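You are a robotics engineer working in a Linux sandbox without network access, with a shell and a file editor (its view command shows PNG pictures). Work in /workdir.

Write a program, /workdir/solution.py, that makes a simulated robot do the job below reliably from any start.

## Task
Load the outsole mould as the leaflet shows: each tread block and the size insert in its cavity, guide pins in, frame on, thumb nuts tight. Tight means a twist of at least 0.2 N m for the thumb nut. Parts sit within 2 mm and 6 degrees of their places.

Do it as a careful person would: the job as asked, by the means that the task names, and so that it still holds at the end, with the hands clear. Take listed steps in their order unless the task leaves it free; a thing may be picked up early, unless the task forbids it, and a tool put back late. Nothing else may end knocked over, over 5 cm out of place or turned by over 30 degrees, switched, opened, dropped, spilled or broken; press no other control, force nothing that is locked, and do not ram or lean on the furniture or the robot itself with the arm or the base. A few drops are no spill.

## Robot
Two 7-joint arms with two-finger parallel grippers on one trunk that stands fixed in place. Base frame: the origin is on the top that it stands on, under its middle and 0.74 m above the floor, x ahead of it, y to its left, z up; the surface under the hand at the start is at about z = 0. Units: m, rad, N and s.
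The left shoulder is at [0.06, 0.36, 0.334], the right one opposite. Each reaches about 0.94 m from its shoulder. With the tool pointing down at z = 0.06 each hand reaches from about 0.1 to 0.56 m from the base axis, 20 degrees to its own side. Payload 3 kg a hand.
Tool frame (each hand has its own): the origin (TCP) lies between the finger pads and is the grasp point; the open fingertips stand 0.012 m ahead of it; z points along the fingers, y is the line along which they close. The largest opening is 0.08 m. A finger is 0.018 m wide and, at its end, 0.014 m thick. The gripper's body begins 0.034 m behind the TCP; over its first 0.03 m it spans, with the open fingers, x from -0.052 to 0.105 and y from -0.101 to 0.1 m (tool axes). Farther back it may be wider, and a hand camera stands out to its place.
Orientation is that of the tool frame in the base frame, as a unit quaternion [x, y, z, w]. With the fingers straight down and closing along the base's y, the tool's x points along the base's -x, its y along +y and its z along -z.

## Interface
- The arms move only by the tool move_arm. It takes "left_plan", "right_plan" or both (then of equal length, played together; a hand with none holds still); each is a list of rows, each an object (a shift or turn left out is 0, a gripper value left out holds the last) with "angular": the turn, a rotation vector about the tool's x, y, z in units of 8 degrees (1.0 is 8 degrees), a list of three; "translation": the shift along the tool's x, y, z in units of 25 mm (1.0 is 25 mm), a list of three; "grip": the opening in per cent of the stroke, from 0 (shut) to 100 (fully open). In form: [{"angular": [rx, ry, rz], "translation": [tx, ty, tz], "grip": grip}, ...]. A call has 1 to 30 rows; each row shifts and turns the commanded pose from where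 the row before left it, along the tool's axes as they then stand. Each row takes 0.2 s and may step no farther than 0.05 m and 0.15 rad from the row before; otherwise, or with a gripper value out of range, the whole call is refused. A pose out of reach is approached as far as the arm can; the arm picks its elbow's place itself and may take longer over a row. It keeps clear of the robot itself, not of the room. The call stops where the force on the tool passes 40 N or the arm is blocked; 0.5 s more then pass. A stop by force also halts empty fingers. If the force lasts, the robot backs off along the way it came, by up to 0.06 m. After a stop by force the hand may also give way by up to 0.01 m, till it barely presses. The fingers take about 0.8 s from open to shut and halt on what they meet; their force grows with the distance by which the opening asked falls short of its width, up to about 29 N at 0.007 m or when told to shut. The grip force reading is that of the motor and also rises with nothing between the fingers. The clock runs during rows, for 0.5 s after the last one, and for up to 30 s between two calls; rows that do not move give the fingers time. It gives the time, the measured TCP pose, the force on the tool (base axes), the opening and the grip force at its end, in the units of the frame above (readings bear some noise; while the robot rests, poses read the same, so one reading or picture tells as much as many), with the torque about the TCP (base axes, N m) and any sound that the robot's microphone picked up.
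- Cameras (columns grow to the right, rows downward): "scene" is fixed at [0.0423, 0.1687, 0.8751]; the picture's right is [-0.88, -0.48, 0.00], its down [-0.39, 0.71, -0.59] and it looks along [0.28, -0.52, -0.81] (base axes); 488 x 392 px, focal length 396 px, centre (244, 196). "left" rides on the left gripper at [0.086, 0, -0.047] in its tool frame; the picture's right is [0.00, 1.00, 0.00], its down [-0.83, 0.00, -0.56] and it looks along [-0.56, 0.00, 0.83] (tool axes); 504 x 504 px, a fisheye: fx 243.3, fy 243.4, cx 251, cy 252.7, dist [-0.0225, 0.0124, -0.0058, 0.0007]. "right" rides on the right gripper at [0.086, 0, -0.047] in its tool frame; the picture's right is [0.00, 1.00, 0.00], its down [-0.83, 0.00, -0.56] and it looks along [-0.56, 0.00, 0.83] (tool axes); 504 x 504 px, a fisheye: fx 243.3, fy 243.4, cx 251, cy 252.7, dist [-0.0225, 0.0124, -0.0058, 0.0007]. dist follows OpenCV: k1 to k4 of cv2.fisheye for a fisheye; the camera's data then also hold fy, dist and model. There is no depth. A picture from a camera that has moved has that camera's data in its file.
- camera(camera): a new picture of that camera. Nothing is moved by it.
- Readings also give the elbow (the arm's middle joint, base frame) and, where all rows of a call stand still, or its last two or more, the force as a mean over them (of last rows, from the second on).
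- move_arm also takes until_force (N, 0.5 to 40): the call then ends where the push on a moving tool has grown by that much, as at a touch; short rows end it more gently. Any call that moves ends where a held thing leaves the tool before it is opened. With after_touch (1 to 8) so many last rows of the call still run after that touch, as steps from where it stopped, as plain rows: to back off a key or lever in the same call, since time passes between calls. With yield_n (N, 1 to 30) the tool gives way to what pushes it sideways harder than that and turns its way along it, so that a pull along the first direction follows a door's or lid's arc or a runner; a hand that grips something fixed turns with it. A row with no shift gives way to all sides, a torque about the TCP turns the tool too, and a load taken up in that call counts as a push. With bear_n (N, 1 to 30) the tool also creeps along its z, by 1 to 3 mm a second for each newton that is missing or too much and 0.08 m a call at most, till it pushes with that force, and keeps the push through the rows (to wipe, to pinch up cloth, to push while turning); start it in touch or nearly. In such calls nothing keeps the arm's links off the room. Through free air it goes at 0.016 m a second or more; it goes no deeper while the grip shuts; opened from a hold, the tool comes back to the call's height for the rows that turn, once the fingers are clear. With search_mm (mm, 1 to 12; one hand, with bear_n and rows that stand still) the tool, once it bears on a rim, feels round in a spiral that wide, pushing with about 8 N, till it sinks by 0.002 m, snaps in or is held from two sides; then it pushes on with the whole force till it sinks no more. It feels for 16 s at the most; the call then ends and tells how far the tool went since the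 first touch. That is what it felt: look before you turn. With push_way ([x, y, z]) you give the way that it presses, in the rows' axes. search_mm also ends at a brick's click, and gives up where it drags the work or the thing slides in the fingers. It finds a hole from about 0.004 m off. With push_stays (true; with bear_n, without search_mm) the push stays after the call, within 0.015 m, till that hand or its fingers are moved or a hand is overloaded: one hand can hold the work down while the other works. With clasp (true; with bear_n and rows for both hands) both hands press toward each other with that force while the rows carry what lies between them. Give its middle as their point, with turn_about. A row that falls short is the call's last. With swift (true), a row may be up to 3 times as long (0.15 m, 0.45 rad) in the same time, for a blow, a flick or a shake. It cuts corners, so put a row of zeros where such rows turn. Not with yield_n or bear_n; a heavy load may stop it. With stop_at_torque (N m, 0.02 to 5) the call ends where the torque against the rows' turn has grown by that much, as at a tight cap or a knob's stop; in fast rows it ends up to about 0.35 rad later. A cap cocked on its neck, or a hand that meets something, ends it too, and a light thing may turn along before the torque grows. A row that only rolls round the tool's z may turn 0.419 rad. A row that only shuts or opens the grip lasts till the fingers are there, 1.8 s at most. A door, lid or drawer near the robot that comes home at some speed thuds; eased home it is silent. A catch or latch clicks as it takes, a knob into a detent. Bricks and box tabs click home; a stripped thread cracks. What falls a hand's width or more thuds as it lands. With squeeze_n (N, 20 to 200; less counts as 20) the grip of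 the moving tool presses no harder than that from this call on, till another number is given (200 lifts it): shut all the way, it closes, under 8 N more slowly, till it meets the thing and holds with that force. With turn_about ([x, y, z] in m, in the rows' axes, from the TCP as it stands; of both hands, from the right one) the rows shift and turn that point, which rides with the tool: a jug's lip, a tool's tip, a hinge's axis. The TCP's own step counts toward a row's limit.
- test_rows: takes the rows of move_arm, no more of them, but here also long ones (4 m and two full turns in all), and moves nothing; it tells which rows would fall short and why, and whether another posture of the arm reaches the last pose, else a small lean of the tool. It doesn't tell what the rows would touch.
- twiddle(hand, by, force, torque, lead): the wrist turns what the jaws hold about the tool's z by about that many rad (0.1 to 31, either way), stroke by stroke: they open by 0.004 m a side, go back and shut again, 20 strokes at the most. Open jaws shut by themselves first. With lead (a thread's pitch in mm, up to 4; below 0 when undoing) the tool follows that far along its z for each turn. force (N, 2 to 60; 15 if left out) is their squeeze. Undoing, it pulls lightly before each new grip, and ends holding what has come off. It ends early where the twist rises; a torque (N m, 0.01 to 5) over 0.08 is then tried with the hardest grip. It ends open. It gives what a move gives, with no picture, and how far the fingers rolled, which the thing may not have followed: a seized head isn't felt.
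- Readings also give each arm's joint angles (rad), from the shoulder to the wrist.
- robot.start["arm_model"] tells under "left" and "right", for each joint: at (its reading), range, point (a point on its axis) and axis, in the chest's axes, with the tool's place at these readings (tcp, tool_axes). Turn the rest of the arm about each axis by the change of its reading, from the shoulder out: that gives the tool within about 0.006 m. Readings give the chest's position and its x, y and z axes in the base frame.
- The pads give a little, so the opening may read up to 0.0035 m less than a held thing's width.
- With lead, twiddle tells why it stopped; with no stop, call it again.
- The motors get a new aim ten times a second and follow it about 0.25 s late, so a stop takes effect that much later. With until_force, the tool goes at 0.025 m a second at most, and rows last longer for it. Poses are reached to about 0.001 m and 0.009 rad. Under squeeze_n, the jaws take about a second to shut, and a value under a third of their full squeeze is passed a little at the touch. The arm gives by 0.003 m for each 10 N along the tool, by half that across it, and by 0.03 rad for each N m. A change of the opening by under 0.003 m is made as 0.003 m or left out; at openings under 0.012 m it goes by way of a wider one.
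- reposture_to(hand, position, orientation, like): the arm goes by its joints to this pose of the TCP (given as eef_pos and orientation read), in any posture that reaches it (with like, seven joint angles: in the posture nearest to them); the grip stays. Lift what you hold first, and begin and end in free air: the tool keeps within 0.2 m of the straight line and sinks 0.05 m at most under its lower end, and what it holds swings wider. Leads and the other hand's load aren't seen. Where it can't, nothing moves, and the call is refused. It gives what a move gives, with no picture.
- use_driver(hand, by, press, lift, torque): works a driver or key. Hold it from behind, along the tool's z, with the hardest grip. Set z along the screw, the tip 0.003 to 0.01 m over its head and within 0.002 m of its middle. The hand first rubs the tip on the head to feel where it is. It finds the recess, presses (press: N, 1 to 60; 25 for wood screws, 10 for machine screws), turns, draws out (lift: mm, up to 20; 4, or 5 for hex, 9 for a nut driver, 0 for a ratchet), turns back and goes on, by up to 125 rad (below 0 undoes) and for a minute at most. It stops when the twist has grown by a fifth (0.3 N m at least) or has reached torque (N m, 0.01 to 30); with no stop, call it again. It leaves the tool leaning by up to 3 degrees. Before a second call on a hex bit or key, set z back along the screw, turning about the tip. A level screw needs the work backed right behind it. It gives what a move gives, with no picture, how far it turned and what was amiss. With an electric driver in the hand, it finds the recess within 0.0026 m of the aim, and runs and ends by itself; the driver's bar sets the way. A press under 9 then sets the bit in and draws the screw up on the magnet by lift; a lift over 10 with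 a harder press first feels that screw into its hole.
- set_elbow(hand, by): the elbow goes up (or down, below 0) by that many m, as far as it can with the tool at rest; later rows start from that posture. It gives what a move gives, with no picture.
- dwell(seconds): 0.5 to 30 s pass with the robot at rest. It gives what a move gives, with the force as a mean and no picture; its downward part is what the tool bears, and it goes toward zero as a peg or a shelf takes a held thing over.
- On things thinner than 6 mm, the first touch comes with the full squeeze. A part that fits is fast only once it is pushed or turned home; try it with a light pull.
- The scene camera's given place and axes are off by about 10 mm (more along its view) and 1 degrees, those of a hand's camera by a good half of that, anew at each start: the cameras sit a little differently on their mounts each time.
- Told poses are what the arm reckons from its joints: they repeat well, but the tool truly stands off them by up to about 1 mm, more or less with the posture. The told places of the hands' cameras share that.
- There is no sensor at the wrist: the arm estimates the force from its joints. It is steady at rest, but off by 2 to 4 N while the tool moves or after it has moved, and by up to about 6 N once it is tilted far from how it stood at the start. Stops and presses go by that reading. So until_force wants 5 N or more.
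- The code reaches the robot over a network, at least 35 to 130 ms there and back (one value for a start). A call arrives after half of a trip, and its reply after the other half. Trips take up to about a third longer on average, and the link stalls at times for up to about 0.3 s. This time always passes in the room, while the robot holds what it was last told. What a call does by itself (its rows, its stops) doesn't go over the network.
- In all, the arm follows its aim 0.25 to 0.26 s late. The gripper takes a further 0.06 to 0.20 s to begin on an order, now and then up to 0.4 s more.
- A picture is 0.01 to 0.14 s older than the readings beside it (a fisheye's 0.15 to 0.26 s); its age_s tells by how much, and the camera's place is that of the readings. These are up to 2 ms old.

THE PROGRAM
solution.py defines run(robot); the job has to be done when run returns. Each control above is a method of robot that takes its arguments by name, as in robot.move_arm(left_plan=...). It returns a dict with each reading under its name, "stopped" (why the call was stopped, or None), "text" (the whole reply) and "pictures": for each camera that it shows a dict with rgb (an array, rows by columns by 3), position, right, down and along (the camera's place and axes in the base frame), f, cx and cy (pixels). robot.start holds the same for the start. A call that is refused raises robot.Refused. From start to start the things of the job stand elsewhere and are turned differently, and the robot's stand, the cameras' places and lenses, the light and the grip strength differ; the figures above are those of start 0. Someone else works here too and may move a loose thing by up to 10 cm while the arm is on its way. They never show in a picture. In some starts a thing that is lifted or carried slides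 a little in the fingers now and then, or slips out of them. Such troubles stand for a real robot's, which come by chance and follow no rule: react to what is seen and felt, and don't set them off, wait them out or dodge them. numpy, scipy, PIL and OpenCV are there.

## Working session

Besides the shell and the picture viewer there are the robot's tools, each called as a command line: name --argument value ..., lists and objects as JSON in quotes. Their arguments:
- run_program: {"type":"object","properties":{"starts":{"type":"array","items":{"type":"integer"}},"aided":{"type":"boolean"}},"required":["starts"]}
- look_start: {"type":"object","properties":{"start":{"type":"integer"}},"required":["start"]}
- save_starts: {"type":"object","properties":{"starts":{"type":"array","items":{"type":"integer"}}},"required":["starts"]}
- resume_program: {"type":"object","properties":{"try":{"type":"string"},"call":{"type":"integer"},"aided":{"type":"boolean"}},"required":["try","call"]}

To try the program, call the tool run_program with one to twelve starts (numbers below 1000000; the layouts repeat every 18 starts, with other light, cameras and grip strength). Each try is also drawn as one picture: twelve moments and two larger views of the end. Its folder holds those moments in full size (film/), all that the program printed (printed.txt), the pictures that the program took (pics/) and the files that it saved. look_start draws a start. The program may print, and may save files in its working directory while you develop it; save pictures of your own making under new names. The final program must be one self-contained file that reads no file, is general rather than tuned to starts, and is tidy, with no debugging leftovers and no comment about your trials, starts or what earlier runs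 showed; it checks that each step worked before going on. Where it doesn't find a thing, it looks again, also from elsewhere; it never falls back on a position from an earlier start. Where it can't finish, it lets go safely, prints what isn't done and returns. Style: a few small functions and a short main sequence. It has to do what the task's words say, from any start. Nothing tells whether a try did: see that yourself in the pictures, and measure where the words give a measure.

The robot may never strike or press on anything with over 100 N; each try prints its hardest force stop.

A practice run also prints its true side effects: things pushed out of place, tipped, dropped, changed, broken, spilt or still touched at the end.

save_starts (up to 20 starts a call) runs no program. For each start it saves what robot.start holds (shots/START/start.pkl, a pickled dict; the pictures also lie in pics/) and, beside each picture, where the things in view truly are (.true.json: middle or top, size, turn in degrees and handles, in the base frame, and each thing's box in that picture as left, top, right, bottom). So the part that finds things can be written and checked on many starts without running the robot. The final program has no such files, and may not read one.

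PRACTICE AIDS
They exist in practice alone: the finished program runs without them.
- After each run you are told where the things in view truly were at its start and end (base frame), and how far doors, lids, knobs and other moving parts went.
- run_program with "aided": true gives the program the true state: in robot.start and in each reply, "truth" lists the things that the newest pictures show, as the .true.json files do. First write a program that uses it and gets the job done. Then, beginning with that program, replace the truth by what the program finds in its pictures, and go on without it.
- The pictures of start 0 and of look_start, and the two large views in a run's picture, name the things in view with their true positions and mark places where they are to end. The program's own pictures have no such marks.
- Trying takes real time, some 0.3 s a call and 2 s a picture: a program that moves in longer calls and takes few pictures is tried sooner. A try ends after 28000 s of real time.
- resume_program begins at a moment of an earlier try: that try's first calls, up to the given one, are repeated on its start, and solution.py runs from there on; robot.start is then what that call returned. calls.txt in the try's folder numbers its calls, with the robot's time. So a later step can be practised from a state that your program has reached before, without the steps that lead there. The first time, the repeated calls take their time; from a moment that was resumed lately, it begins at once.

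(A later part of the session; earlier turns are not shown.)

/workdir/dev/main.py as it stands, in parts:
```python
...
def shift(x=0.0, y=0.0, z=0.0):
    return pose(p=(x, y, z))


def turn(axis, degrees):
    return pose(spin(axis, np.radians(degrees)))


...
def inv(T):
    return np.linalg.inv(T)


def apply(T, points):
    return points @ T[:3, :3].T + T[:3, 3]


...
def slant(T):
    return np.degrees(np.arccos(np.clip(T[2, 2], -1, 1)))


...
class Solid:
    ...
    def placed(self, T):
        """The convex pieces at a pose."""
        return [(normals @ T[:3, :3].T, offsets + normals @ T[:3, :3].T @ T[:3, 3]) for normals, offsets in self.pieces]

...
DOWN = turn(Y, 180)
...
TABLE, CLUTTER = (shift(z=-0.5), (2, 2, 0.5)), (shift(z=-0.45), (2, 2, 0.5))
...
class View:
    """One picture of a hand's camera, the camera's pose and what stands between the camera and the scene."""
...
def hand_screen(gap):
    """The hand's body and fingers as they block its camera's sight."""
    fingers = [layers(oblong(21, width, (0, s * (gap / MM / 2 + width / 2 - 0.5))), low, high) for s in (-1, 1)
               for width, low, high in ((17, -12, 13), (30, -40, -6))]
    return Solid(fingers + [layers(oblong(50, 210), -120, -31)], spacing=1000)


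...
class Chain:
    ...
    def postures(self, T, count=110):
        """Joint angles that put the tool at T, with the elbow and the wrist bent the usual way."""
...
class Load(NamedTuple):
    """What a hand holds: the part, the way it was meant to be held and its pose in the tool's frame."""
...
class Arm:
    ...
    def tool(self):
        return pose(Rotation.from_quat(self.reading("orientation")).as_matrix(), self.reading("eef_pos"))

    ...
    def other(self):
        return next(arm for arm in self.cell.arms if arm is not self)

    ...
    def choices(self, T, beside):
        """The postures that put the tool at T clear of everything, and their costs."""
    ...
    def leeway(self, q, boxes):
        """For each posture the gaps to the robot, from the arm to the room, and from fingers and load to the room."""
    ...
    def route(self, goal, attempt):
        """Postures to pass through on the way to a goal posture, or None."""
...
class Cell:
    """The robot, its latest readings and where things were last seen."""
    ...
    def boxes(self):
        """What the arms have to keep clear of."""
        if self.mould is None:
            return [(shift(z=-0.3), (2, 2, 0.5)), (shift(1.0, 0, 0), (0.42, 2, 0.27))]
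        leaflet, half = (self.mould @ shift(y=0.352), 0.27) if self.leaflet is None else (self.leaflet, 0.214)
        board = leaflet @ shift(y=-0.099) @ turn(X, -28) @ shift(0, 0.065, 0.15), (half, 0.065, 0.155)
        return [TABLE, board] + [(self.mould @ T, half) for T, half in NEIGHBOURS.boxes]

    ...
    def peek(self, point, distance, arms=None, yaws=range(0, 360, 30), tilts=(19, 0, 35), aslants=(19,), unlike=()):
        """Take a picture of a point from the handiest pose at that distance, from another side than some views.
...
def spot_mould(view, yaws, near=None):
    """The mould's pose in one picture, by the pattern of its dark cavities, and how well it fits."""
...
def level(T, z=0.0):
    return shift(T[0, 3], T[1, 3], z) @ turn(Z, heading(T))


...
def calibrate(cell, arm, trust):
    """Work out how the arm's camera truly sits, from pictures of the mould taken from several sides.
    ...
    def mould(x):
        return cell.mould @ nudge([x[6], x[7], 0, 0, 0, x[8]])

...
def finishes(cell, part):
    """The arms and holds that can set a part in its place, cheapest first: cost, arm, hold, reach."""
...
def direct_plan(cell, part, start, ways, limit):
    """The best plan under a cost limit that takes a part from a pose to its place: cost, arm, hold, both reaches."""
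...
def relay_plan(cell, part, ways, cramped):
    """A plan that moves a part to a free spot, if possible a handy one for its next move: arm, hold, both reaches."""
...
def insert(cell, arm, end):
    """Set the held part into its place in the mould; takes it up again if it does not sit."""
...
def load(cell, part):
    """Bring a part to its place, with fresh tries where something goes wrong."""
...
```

```bash
cd /workdir/dev && cat > ff.py <<'E'
import sys,glob,json,pickle,cv2,numpy as np,time,types
sys.path.insert(0,'/workdir/dev')
import main
from main import *
np.set_printoptions(precision=2,suppress=True,linewidth=200)
main.REC=types.SimpleNamespace(n=0,truth=None,clock=0)
def picture(f):
    j=json.load(open(f[:-4]+'.json')); j['rgb']=cv2.imread(f)[...,::-1].copy(); return j
class R:
    class Refused(Exception): pass
def cell_of(run,s):
    r=R(); r.start=pickle.load(open(f'/workdir/shots/{s}/start.pkl','rb')); cell=Cell(r)
    fs=sorted(glob.glob(f'/workdir/runs/{run}_start{s}/pics/*.png'))[3:]
    cell.files={int(f.split('/')[-1].split('_')[0]):f for f in fs}
    def view(n,gap=0.02):
        f=cell.files[n]; arm=cell.arms['right' in f.split('/')[-1]]; v=View(picture(f),arm.mount); v.tool=v.told@inv(arm.lens); v.screens=hand_screen(gap).placed(v.tool); v.n=n; return v
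    cell.view=view; cell.P={p.name:p for p in cell.parts}
    try:
        cell.mould,a,b=pickle.load(open(f'/workdir/dev/ff_{run}_{s}.pkl','rb')); cell.arms[0].mount,cell.arms[1].mount=a,b
    except FileNotFoundError:
        it=iter(sorted(cell.files)); cell.peek=lambda *a,**k:view(next(it),0.08)
        cell.mould=level(spot_mould(cell.peek(),range(0,360,4))[0])
        for arm,trust in zip(cell.arms[::-1],(0.03,0.6)): calibrate(cell,arm,trust)
        pickle.dump((cell.mould,cell.arms[0].mount,cell.arms[1].mount),open(f'/workdir/dev/ff_{run}_{s}.pkl','wb')); del cell.peek
    cell.leaflet=cell.mould@shift(0,0.352)
    return cell
if __name__=='__main__':
    for s in sys.argv[2:]: cell_of(sys.argv[1],int(s))
E
python3 ff.py 040 153 151 159; cd ..; python3 - <<'E'
import cv2,numpy as np,glob
ims=[]
for n,(x,y) in {'552_right':(245,240),'554_right':(245,255),'556_right':(245,255),'558_right':(245,255)}.items():
    im=cv2.imread(f'runs/040_start153/pics/{n}.png'); c=im[y-60:y+60,x-60:x+60]
    l=np.log(cv2.GaussianBlur(c,(0,0),1).astype(float)+12); yel=l[...,1]-l[...,0]; rb=l[...,2]-l[...,0]
    ims.append(np.vstack([cv2.resize(np.clip(c*1.8,0,255).astype(np.uint8),(360,360),interpolation=cv2.INTER_CUBIC),cv2.resize(cv2.cvtColor(np.clip(rb*600,0,255).astype(np.uint8),cv2.COLOR_GRAY2BGR),(360,360),interpolation=cv2.INTER_CUBIC)]))
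    print(n,rb[60,:][::4].round(2))
cv2.imwrite('v/a.png',np.hstack(ims))
E
```

```text
   view 0 0.87
   view 90 0.88
   view 180 0.85
   view -90 0.8
right 4 mount [ 3.1  4.2  8.3  3.5  6.5  0.2 -7.8  3.8 -0.7] rms 0.4
mould [245.1  -49.79] -89.93982846993892
   view 0 0.95
   view 90 0.96
   view 180 0.94
   view -90 0.95
left 4 mount [ 3.   7.4  1.8  0.6  1.3 -6.2  0.3 -0.5 -1.6] rms 0.31
mould [244.55 -50.07] -90.02868998588174
   view 0 0.96
   view 90 0.94
   view 180 0.96
   view -90 0.92
right 4 mount [-6.6 -3.2 -1.4 -2.3  0.5 -5.   6.6 -2.1  3. ] rms 0.4
mould [243.97 -49.74] -89.83150584461778
   view 0 0.93
   view 90 0.94
   view 180 0.92
   view -90 0.92
left 4 mount [ -2.6  -2.8   7.5  -0.8 -10.9  -0.8   0.4   0.7  -1.4] rms 0.25
mould [244.65 -50.18] -89.9135096711426
   view 0 0.93
   view 90 0.93
   view 180 0.95
   view -90 0.93
right 4 mount [  0.6  -0.3  -3.1   6.5  -1.5 -11.6   2.9  -0.4  12.8] rms 0.43
mould [ 244.54 -199.69] -90.01690535730833
   view 0 0.88
   view 90 0.92
   view 180 0.87
   view -90 0.75
left 4 mount [ 1.6  2.7  0.3 -5.6  2.8 -9.6  0.5 -0.2 -2.2] rms 0.42
mould [ 244.37 -200.21] -90.14036995694435
552_right [0.21 0.22 0.22 0.23 0.22 0.21 0.21 0.21 0.21 0.22 0.22 0.21 0.22 0.18
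 0.19 0.2  0.21 0.22 0.22 0.22 0.22 0.23 0.22 0.22 0.23 0.22 0.23 0.22
 0.22 0.22]
554_right [0.23 0.22 0.22 0.22 0.22 0.22 0.22 0.22 0.22 0.22 0.21 0.22 0.21 0.21
 0.2  0.19 0.2  0.22 0.22 0.22 0.23 0.23 0.23 0.21 0.22 0.22 0.22 0.22
 0.21 0.23]
556_right [0.22 0.22 0.21 0.21 0.21 0.21 0.21 0.21 0.21 0.21 0.2  0.19 0.19 0.19
 0.21 0.2  0.21 0.21 0.2  0.21 0.21 0.2  0.2  0.21 0.21 0.2  0.19 0.2
 0.21 0.2 ]
558_right [0.21 0.2  0.21 0.21 0.21 0.21 0.21 0.21 0.21 0.21 0.21 0.2  0.2  0.19
 0.2  0.21 0.22 0.22 0.2  0.21 0.21 0.2  0.2  0.2  0.2  0.2  0.22 0.21
 0.21 0.21]
```

View /workdir/v/a.png

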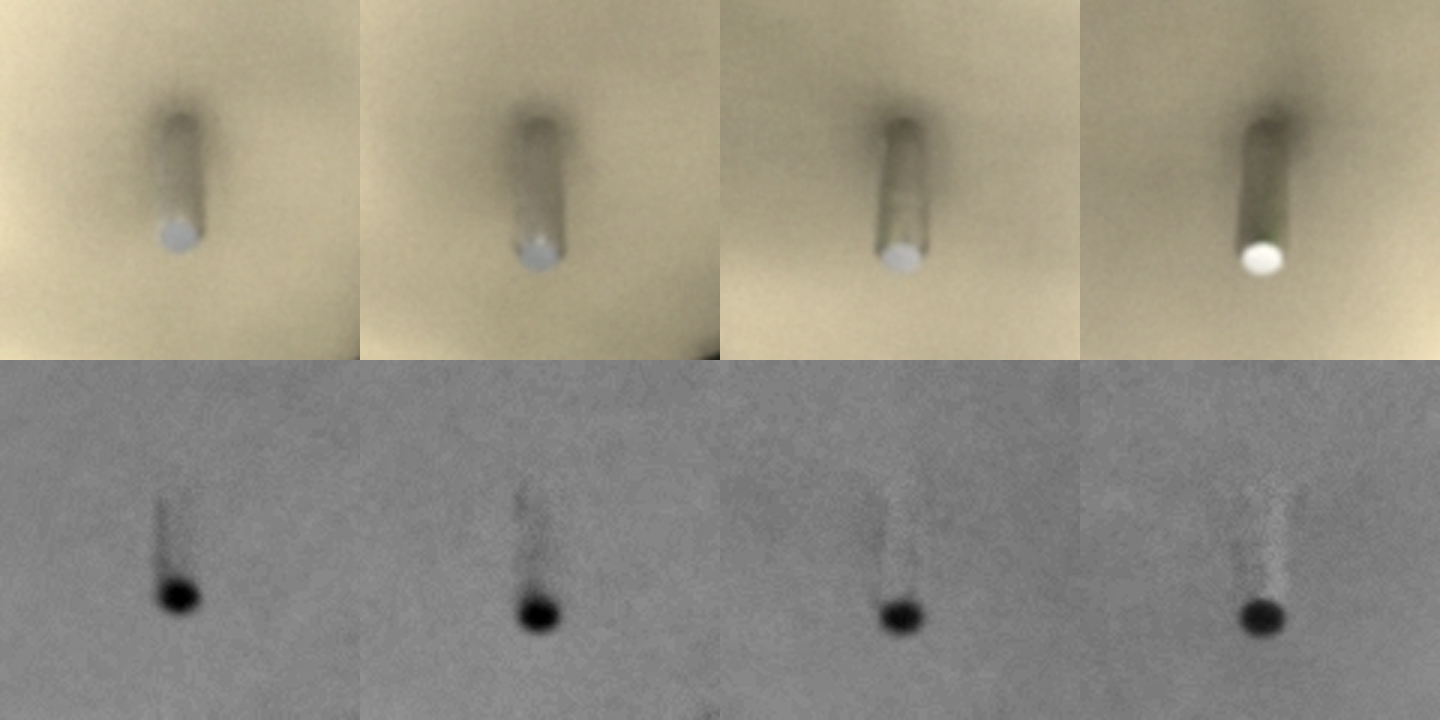

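```bash
cd /workdir/dev && grep -h -A1 "^   pull" ../runs/03[89]*/log.txt | grep pull | cut -c1-60 | head -60 | paste - - ; grep -h -B1 "^   pull" ../runs/03[89]*/log.txt | grep down | cut -c1-75 | head -30 | paste - -; cat > t159.py <<'E'
from ff import *
cell=cell_of('040',159); arm=cell.arms[1]; part=cell.P['near front block']
for a in cell.arms: cell.readings[a.name+'_joint angles']=a.rest
T=turn(Z,2); part.pose=shift(*np.array([.133,-.533,.01])-apply(T,part.solid.centre))@T
v=cell.view(396); print('tool',v.tool[:3,3],slant(v.tool@DOWN))
ways=finishes(cell,part); plan=direct_plan(cell,part,part.pose,ways,ways[0][0]+2.5) or relay_plan(cell,part,ways,False)
a,hold,begin,end=plan; print(a.name,begin.hover[:3,3],slant(begin.hover@DOWN),begin.cost,end.cost,begin.posture,end.posture)
q,c=arm.choices(v.tool,arm.other.rest); print(q,c)
cell.readings['right_finger_gap']=0.01; arm.load=Load(part,hold,inv(hold.tool))
for qq in arm.chain.postures(v.tool)[::3]:
    cell.readings['right_joint angles']=qq; t=time.time()
    print(qq,arm.leeway(qq[None],cell.boxes()+[CLUTTER])*1000,[None if w is None else len(w) for w in (arm.route(end.posture,k) for k in range(3))],round(time.time()-t,1))
E
python3 t159.py
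```

```text
   pull 0.0 [-2.6 -5.3 -7.7] TRUE [-1.2 -0.4  6.6] yaw -158 	   pull 0.1 [-1.2 -4.9 -8.4] TRUE none
   pull 0.0 [ 0.1  0.3 -7.2] TRUE [-1.2  1.3  6.6] yaw -23 t	   pull 0.9 [  4.5  -1.2 -14.3] TRUE none
   pull 0.1 [  0.    0.6 -16.8] TRUE none	   pull 0.9 [ -0.9  -2.6 -10.5] TRUE [-0.4 -0.1  6.6] yaw -1
   pull 0.0 [  4.  -10.5 -12.2] TRUE [-0.3 -1.   6.4] yaw 68	   pull 0.1 [  5.5  -5.8 -21. ] TRUE none
   pull 0.1 [  9.6  -6.8 -22. ] TRUE none	   pull 0.0 [  2.4  -3.2 -12.4] TRUE [-0.1 -0.6  6.3] yaw 82
   pull 0.0 [ 1.9 -3.8 -7.9] TRUE [-0.8  0.4  6.9] yaw 112 t	   pull 0.0 [-1.6 -2.4 -7. ] TRUE none
   pull 0.2 [ -0.2  -3.1 -13.1] TRUE none	   pull 0.0 [  1.6  -9.8 -14.5] TRUE [-1.1 -0.6  6.5] yaw 12
   pull 0.1 [  3.2   4.  -16.2] TRUE none	   pull 0.0 [  4.4   0.9 -15.2] TRUE [ 0.  -0.2  7.3] yaw 13
   pull 0.0 [-2.8  2.5 -9.5] TRUE [-0.3  1.1  6.7] yaw 127 t	   pull 0.1 [  2.3   3.6 -19.3] TRUE none
   pull 0.0 [-1.7 -2.9 -7.8] TRUE [-0.6 -0.2  7. ] yaw 22 ti	   pull 0.2 [ 11.8 -10.2 -18.5] TRUE none
   pull 0.0 [ -1.5   3.4 -11.5] TRUE [-1.2 -0.2  7.2] yaw -1	   pull 0.0 [  5.2   1.2 -12.2] TRUE none
   pull 0.1 [ -2.4  -2.6 -11. ] TRUE none	   pull 0.0 [-3.5 -2.6 -6.2] TRUE [-0.2 -0.9  7. ] yaw 67 ti
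   pull 1.2 [  4.9  -1.9 -17.8] TRUE none	   pull 0.1 [  0.5  -6.7 -14.2] TRUE [-0.6 -0.5  6.3] yaw 15
   pull 0.1 [  4.    1.8 -20.2] TRUE none	   pull 0.0 [ -3.1   0.1 -13.7] TRUE [-0.1  1.3  6.4] yaw -1
   pull 0.1 [ -3.7   0.2 -13.7] TRUE none	   pull 0.1 [ -1.9  -3.  -11.9] TRUE [-1.1  0.6  6.6] yaw -1
   pull 0.1 [  2.2  -9.7 -14.8] TRUE none	   pull 0.1 [-3.6  2.2 -7.4] TRUE [-0.2  0.3  6.6] yaw -113 
   pull 0.0 [-3.3  1.8 -6.5] TRUE [-0.3  1.2  6.6] yaw -23 t	   pull 1.3 [  4.6   1.9 -10.4] TRUE none
   pull 0.0 [ -0.8   3.  -14.6] TRUE none	   pull 0.2 [ -0.1   3.2 -14.2] TRUE [-0.1  0.4  6.4] yaw -1
   pull 0.4 [  5.1  -2.3 -12.4] TRUE none	   pull 0.1 [ -1.5   1.7 -14. ] TRUE [-0.   1.1  6.7] yaw 13
   pull 0.0 [ -0.8  -2.6 -13.4] TRUE none	   pull 0.1 [  5.3  -0.1 -15.4] TRUE [-0.6 -0.8  6.5] yaw -1
   pull 0.0 [ -2.8  -1.4 -11.6] TRUE none	   pull 0.0 [ -1.6  -5.6 -12.2] TRUE [0.1 0.3 6.8] yaw 158 t
   pull 0.0 [  0.2   2.9 -12.6] TRUE none	   pull 0.1 [  4.4  -0.4 -11.4] TRUE [-0.1  0.1  7.8] yaw -4
   down [-0.6 -0.4 8.3 | 0.0 -0.1 0.2] [-1.3  1.2  4.9] TRUE [-1.2 -0.4  7.	   down [1.2 -0.6 8.4 | -0.1 0.0 -0.1] [-3.   2.   2.9] TRUE none
   down [-0.5 -0.3 7.9 | -0.1 0.0 -0.1] [-0.3  1.8  3.7] TRUE [-1.2  1.3  7	   down [-0.0 1.0 8.5 | 0.0 -0.1 -0.2] [-0.8  2.   4. ] TRUE none
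   down [-0.3 1.4 9.0 | 0.3 0.0 -0.1] [-5.1  2.   0.5] TRUE none	   down [-0.2 0.0 7.4 | -0.0 0.1 -0.0] [-2.7  1.6  4.4] TRUE [-0.4 -0.1  7.
   down [0.3 -0.0 7.3 | -0.1 -0.1 0.1] [-0.2  0.6  2.1] TRUE [-0.3 -1.   7.	   down [-1.1 -0.2 8.2 | -0.2 0.1 0.1] [-0.9 -2.1  5.5] TRUE none
   down [0.2 -0.3 8.1 | -0.2 0.1 0.2] [ 0.7 -2.7  7.4] TRUE none	   down [-0.1 0.3 7.3 | 0.1 0.0 0.0] [ 1.3 -0.2  2.9] TRUE [-0.1 -0.6  7.3]
   down [-0.2 0.0 7.7 | -0.1 0.1 -0.2] [1.3 1.3 4.1] TRUE [-0.8  0.4  7.9] 	   down [0.2 -0.9 6.9 | 0.0 0.1 0.0] [-0.8  0.   3. ] TRUE none
   down [0.1 0.7 8.0 | 0.3 0.2 0.1] [-4.8  3.1  6.8] TRUE none	   down [0.4 -0.4 7.3 | 0.1 0.1 0.0] [-0.5  1.2 -2.8] TRUE [-1.1 -0.6  7.5]
   down [0.0 -0.8 8.1 | -0.1 -0.0 0.1] [0.1 0.  1.5] TRUE none	   down [-0.1 0.1 8.1 | 0.1 -0.1 -0.0] [ 0.  -0.2  1. ] TRUE [ 0.  -0.2  8.
   down [-0.3 0.3 7.4 | 0.0 -0.1 0.2] [ 0.4  2.3 -1.8] TRUE [-0.3  1.1  7.7	   down [0.4 0.4 8.1 | 0.1 0.0 0.2] [ 0.1 -0.1  0.2] TRUE none
   down [0.3 -0.8 8.9 | -0.0 -0.1 -0.3] [ 0.2 -0.9  0.1] TRUE [-0.6 -0.2  8	   down [0.6 -1.4 8.8 | -0.1 -0.1 0.2] [-0.4  0.4  1.7] TRUE none
   down [0.2 0.0 8.4 | -0.0 0.2 0.2] [0.2 0.5 1.8] TRUE [-1.2 -0.2  8.2] ya	   down [0.2 0.0 9.2 | 0.1 -0.3 -0.0] [-1.6 -1.8  7.1] TRUE none
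   down [-0.3 -0.0 7.6 | -0.1 0.1 0.2] [-1.6  0.6  3.3] TRUE none	   down [0.1 -0.8 10.7 | 0.1 -0.1 0.2] [-0.3  0.4 -0.5] TRUE [-0.2 -0.9  8.
   down [-0.0 -0.1 8.2 | 0.2 -0.0 -0.1] [-1.4  3.2 -2.2] TRUE none	   down [-0.2 -0.3 7.2 | -0.1 0.2 0.0] [-1.3  1.2  1.6] TRUE [-0.6 -0.5  7.
   down [-0.5 0.7 8.3 | 0.1 0.0 -0.1] [-3.2 -1.1  4.7] TRUE none	   down [-0.8 0.5 7.5 | -0.1 0.1 -0.1] [ 0.5  1.7 -0.5] TRUE [-0.1  1.3  7.
   down [0.4 -0.8 7.8 | -0.1 0.2 -0.0] [-2.1  2.7  2.1] TRUE none	   down [-0.0 0.8 7.7 | -0.0 0.1 0.2] [-0.9 -0.3  2.1] TRUE [-1.1  0.6  7.6
tool [ 0.16 -0.55  0.09] 24.060206111503607Traceback (most recent call last):
  File "/workdir/dev/t159.py", line 7, in <module>
    a,hold,begin,end=plan; print(a.name,begin.hover[:3,3],slant(begin.hover@DOWN),begin.cost,end.cost,begin.posture,end.posture)
    ^^^^^^^^^^^^^^^^
ValueError: not enough values to unpack (expected 4, got 0)
```

```bash
cd /workdir/dev && sed -i 's/relay_plan(cell,part,ways,False)/relay_plan(cell,part,ways,True)/' t159.py && time python3 t159.py
```

```text
tool [ 0.16 -0.55  0.09] 24.060206111503607
right [ 0.16 -0.55  0.09] 19.736512608292255 1.771311600278824 0.8641721385732558 [ 0.86  0.94 -1.59  2.98  1.2   1.23 -0.6 ] [-1.12 -0.15  0.72  2.98  0.82  0.59  0.4 ]
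[[-2.31 -1.67  1.71  2.89  1.43  1.93 -0.81]
 [-2.35 -0.96  1.59  2.92  1.14  1.29 -0.65]
 [-2.32 -0.62  1.48  2.96  0.92  1.01 -0.5 ]
 [-2.22 -0.41  1.3   2.99  0.7   0.85 -0.34]
 [-0.09 -0.38 -1.27  3.   -0.51  0.77  0.5 ]
 [ 0.84  1.67 -1.43  2.89  1.43  1.93 -0.81]
 [ 0.79  0.96 -1.55  2.92  1.14  1.29 -0.65]
 [ 0.82  0.62 -1.66  2.96  0.92  1.01 -0.5 ]
 [ 0.92  0.41 -1.84  2.99  0.7   0.85 -0.34]] [1.53 1.13 1.12 1.2  2.4  1.4  1.1  1.2  1.45]
[-2.31 -1.67  1.71  2.89  1.43  1.93 -0.81] [[39.09 17.39 19.82]] [None, None, None] 3.2
[-2.35 -0.96  1.59  2.92  1.14  1.29 -0.65] [[34.84 17.38 19.81]] [None, None, None] 3.3
[-2.32 -0.62  1.48  2.96  0.92  1.01 -0.5 ] [[24.82 17.38 19.79]] [None, None, None] 4.2
[-2.22 -0.41  1.3   2.99  0.7   0.85 -0.34] [[19.3  17.38 19.78]] [3, 3, None] 2.5
[-0.09 -0.38 -1.27  3.   -0.51  0.77  0.5 ] [[ 1.49 17.47 19.74]] [None, None, None] 2.4
[ 0.   -0.55 -1.45  2.98 -0.73  0.87  0.66] [[-20.37  17.47  19.74]] [None, None, None] 2.4
[ 0.04 -0.78 -1.57  2.95 -0.95  1.05  0.82] [[-34.27  17.48  19.73]] [None, None, None] 3.1
[ 0.03 -1.16 -1.66  2.92 -1.18  1.36  0.97] [[-39.99  17.47  19.72]] [2, None, 2] 1.1
[ 0.84  1.67 -1.43  2.89  1.43  1.93 -0.81] [[31.34 17.47 19.8 ]] [None, None, None] 1.1
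[ 0.79  0.96 -1.55  2.92  1.14  1.29 -0.65] [[30.83 17.47 19.79]] [None, None, None] 1.1
[ 0.82  0.62 -1.66  2.96  0.92  1.01 -0.5 ] [[24.73 17.46 19.78]] [None, None, None] 2.0
[ 0.92  0.41 -1.84  2.99  0.7   0.85 -0.34] [[19.22 17.46 19.77]] [None, None, None] 1.6
real	0m55.677s
user	0m55.624s
sys	0m0.228s
```

```bash
cd /workdir/dev && cat ed.py && sed -n 305,313p ../src/d_arms.py && grep -n "travel\|swing\|passable\|\.hover" ../src/[e-z]*.py
```

```text
def sub(f,*pairs):
    f='/workdir/src/'+f; s=open(f).read()
    for a,b in zip(pairs[::2],pairs[1::2]):
        assert a in s,(f,a)
        s=s.replace(a,b)
    open(f,'w').write(s)
def swap(f,start,end,new):
    """replace from the text `start` up to (not including) `end` (None = end of file)"""
    f='/workdir/src/'+f; s=open(f).read(); a=s.index(start); b=len(s) if end is None else s.index(end,a+1)
    open(f,'w').write(s[:a]+new+s[b:])
        tcp = self.chain.forward(q)[:, :3, 3]
        stray = np.linalg.norm(tcp - np.linspace(tcp[0], tcp[-1], len(q)), axis=1).max()
        if stray > 0.17 or tcp[:, 2].min() < min(tcp[0, 2], tcp[-1, 2]) - 0.035:
            return False
        gaps = self.leeway(q, boxes)
        share = np.linspace(0, 1, len(q))[:, None]
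        run = 0.04 * abs(b - a).max()
        widening = np.minimum(gaps[0] + run * share, gaps[-1] + run * (1 - share)) - 0.003
        return bool((gaps >= np.minimum(widening, [0.0, 0.025, 0.012])).all())
../src/e_cell.py:91:            arm.other.travel(arm.other.rest)
../src/i_frame.py:82:                if np.isfinite(end.cost + arm.posture_for([begin.hover, start @ hold.tool, goal @ hold.tool])[0]):
../src/i_frame.py:92:    arm.hover = end.hover
../src/z_main.py:103:            arm.travel(arm.rest)
```

```bash
cd /workdir/dev && sed -n 302,305p ../src/d_arms.py && sed -n 60,148p ../src/i_frame.py
```

```text
    def passable(self, a, b, boxes):
        q = np.linspace(a, b, int(abs(b - a).max() / 0.04) + 3)
        tcp = self.chain.forward(q)[:, :3, 3]


def see_frame(frame, arm, start):
    """The frame's exact pose as an arm's camera shows it, where it is expected."""
    T, share = fit(FRAME, start, [arm.look()], (3, 3, 0.5, 0.3, 0.3, 1))
    print(f'   frame {share:.2f}', fmt(inv(start) @ T))  #DBG
    frame.lose()
    if share < 0.5 or apart(T, start)[0] > 0.006:
        raise Trouble("it is not where it was seen")
    return T


def slide_plan(cell, start):
    """A plan that slides the frame by one end to where both hands can take it: arm, hold, both reaches."""
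    frame = cell.frame
    others = np.vstack([apply(part.pose, part.solid.points) for part in cell.parts
                        if part is not frame and part.pose is not None])
    ways = pickups(cell, frame, start, [(hold, np.eye(4)) for rail in END_RAILS for hold in rail_holds(rail)])
    for goal in (start @ by for by in FRAME_SLIDES):
        if piece_gaps(FRAME_BULK.placed(goal), as_balls(others)).min() > -2 * MM and frame_plan(cell, goal):
            for _, arm, hold, begin in ways:
                end = reach(cell, arm, frame, hold, [goal])
                if np.isfinite(end.cost + arm.posture_for([begin.hover, start @ hold.tool, goal @ hold.tool])[0]):
                    return arm, hold, begin, end
    return ()


def slide_frame(cell, arm, hold, begin, end):
    frame = cell.frame
    cell.use(arm)
    arm.approach(begin.posture)
    grasp(frame, arm, hold, see_frame(frame, arm, begin.at))
    arm.hover = end.hover
    arm.move(end.at @ inv(begin.at) @ arm.aim, step=0.005)
    arm.grip(RAIL_GAP)
    frame.lose(apply(end.at, FRAME.centre))


def take_frame(cell, holds, postures):
    """Grip the frame by both its ends; gives the pose from which it is taken."""
    frame, start = cell.frame, cell.frame.pose
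    cell.use(cell.arms[0])
    for arm, q in zip(cell.arms, postures):
        arm.approach(q)
    grip_both(cell, RAIL_GAP)
    grips = [see_frame(frame, arm, start) @ hold.tool for arm, hold in zip(cell.arms, holds)]
    move_both(cell, [shift(z=LIFT) @ T for T in grips])
    if all(arm.feel(T, step=0.004) < 2.5 * MM for arm, T in zip(cell.arms, grips)):
        grip_both(cell, 0)
    print('   gaps', [arm.gap for arm in cell.arms], [arm.reading('force') for arm in cell.arms])  #DBG
    if any(abs(arm.gap - RAIL_WIDTH) > 4 * MM for arm in cell.arms):
        grip_both(cell, RAIL_GAP)
        raise Trouble("it is not between the fingers")
    for arm, hold in zip(cell.arms, holds):
        arm.load = Load(frame, hold, inv(hold.tool))
    return start


def load_frame(cell, plan):
    """Carry the frame over the guide pins and let it down on them; puts it back if it does not go on."""
    frame, goal = cell.frame, cell.mould @ cell.frame.place
    start = take_frame(cell, *plan)
    way = frame_way(start, goal)
    for T in way + [shift(z=0.034) @ goal]:
        carry(cell, T)
    carry(cell, shift(z=FRAME_DROP) @ goal, step=0.0015, until_force=TOUCH)
    heights = [(arm.tool @ arm.load.pose)[2, 3] - goal[2, 3] for arm in cell.arms]
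    print('   down', np.multiply(heights, 1000), [fmt(inv(goal) @ arm.tool @ arm.load.pose) for arm in cell.arms], [arm.reading('force') for arm in cell.arms])  #DBG
    if max(heights) > FRAME_DROP + 6 * MM:
        for T in way[::-1] + [shift(z=8 * MM) @ start]:
            carry(cell, T)
        carry(cell, start, step=0.002, until_force=TOUCH)
        grip_both(cell, RAIL_GAP)
        frame.pose = start
        raise Trouble("it does not go over the pins")
    carry(cell, goal @ shift(*END_RAILS[1] * X + FRAME_DROP * Z) @ turn(Y, -2) @ shift(*-END_RAILS[1] * X),
          step=0.0015, until_force=TOUCH)
    tools = [goal @ arm.load.hold.tool for arm in cell.arms]
    for arm in cell.arms:
        arm.grip(RAIL_WIDTH + 6 * MM)
    frame.lose(goal[:3, 3])
    tops = apply(goal, END_RAILS * (X + Y) + frame.top * Z)
    for _ in range(3):
        heights = [height_over(arm, T, top) for arm, T, top in zip(cell.arms, tools, tops)]
        print('   heights', np.multiply(heights, 1000), truth_of(frame, goal))  #DBG
        if max(np.abs(heights)) < 2 * MM:
            frame.pose, frame.done = goal, True
            return
    raise Trouble("it does not lie flat on the mould")
```

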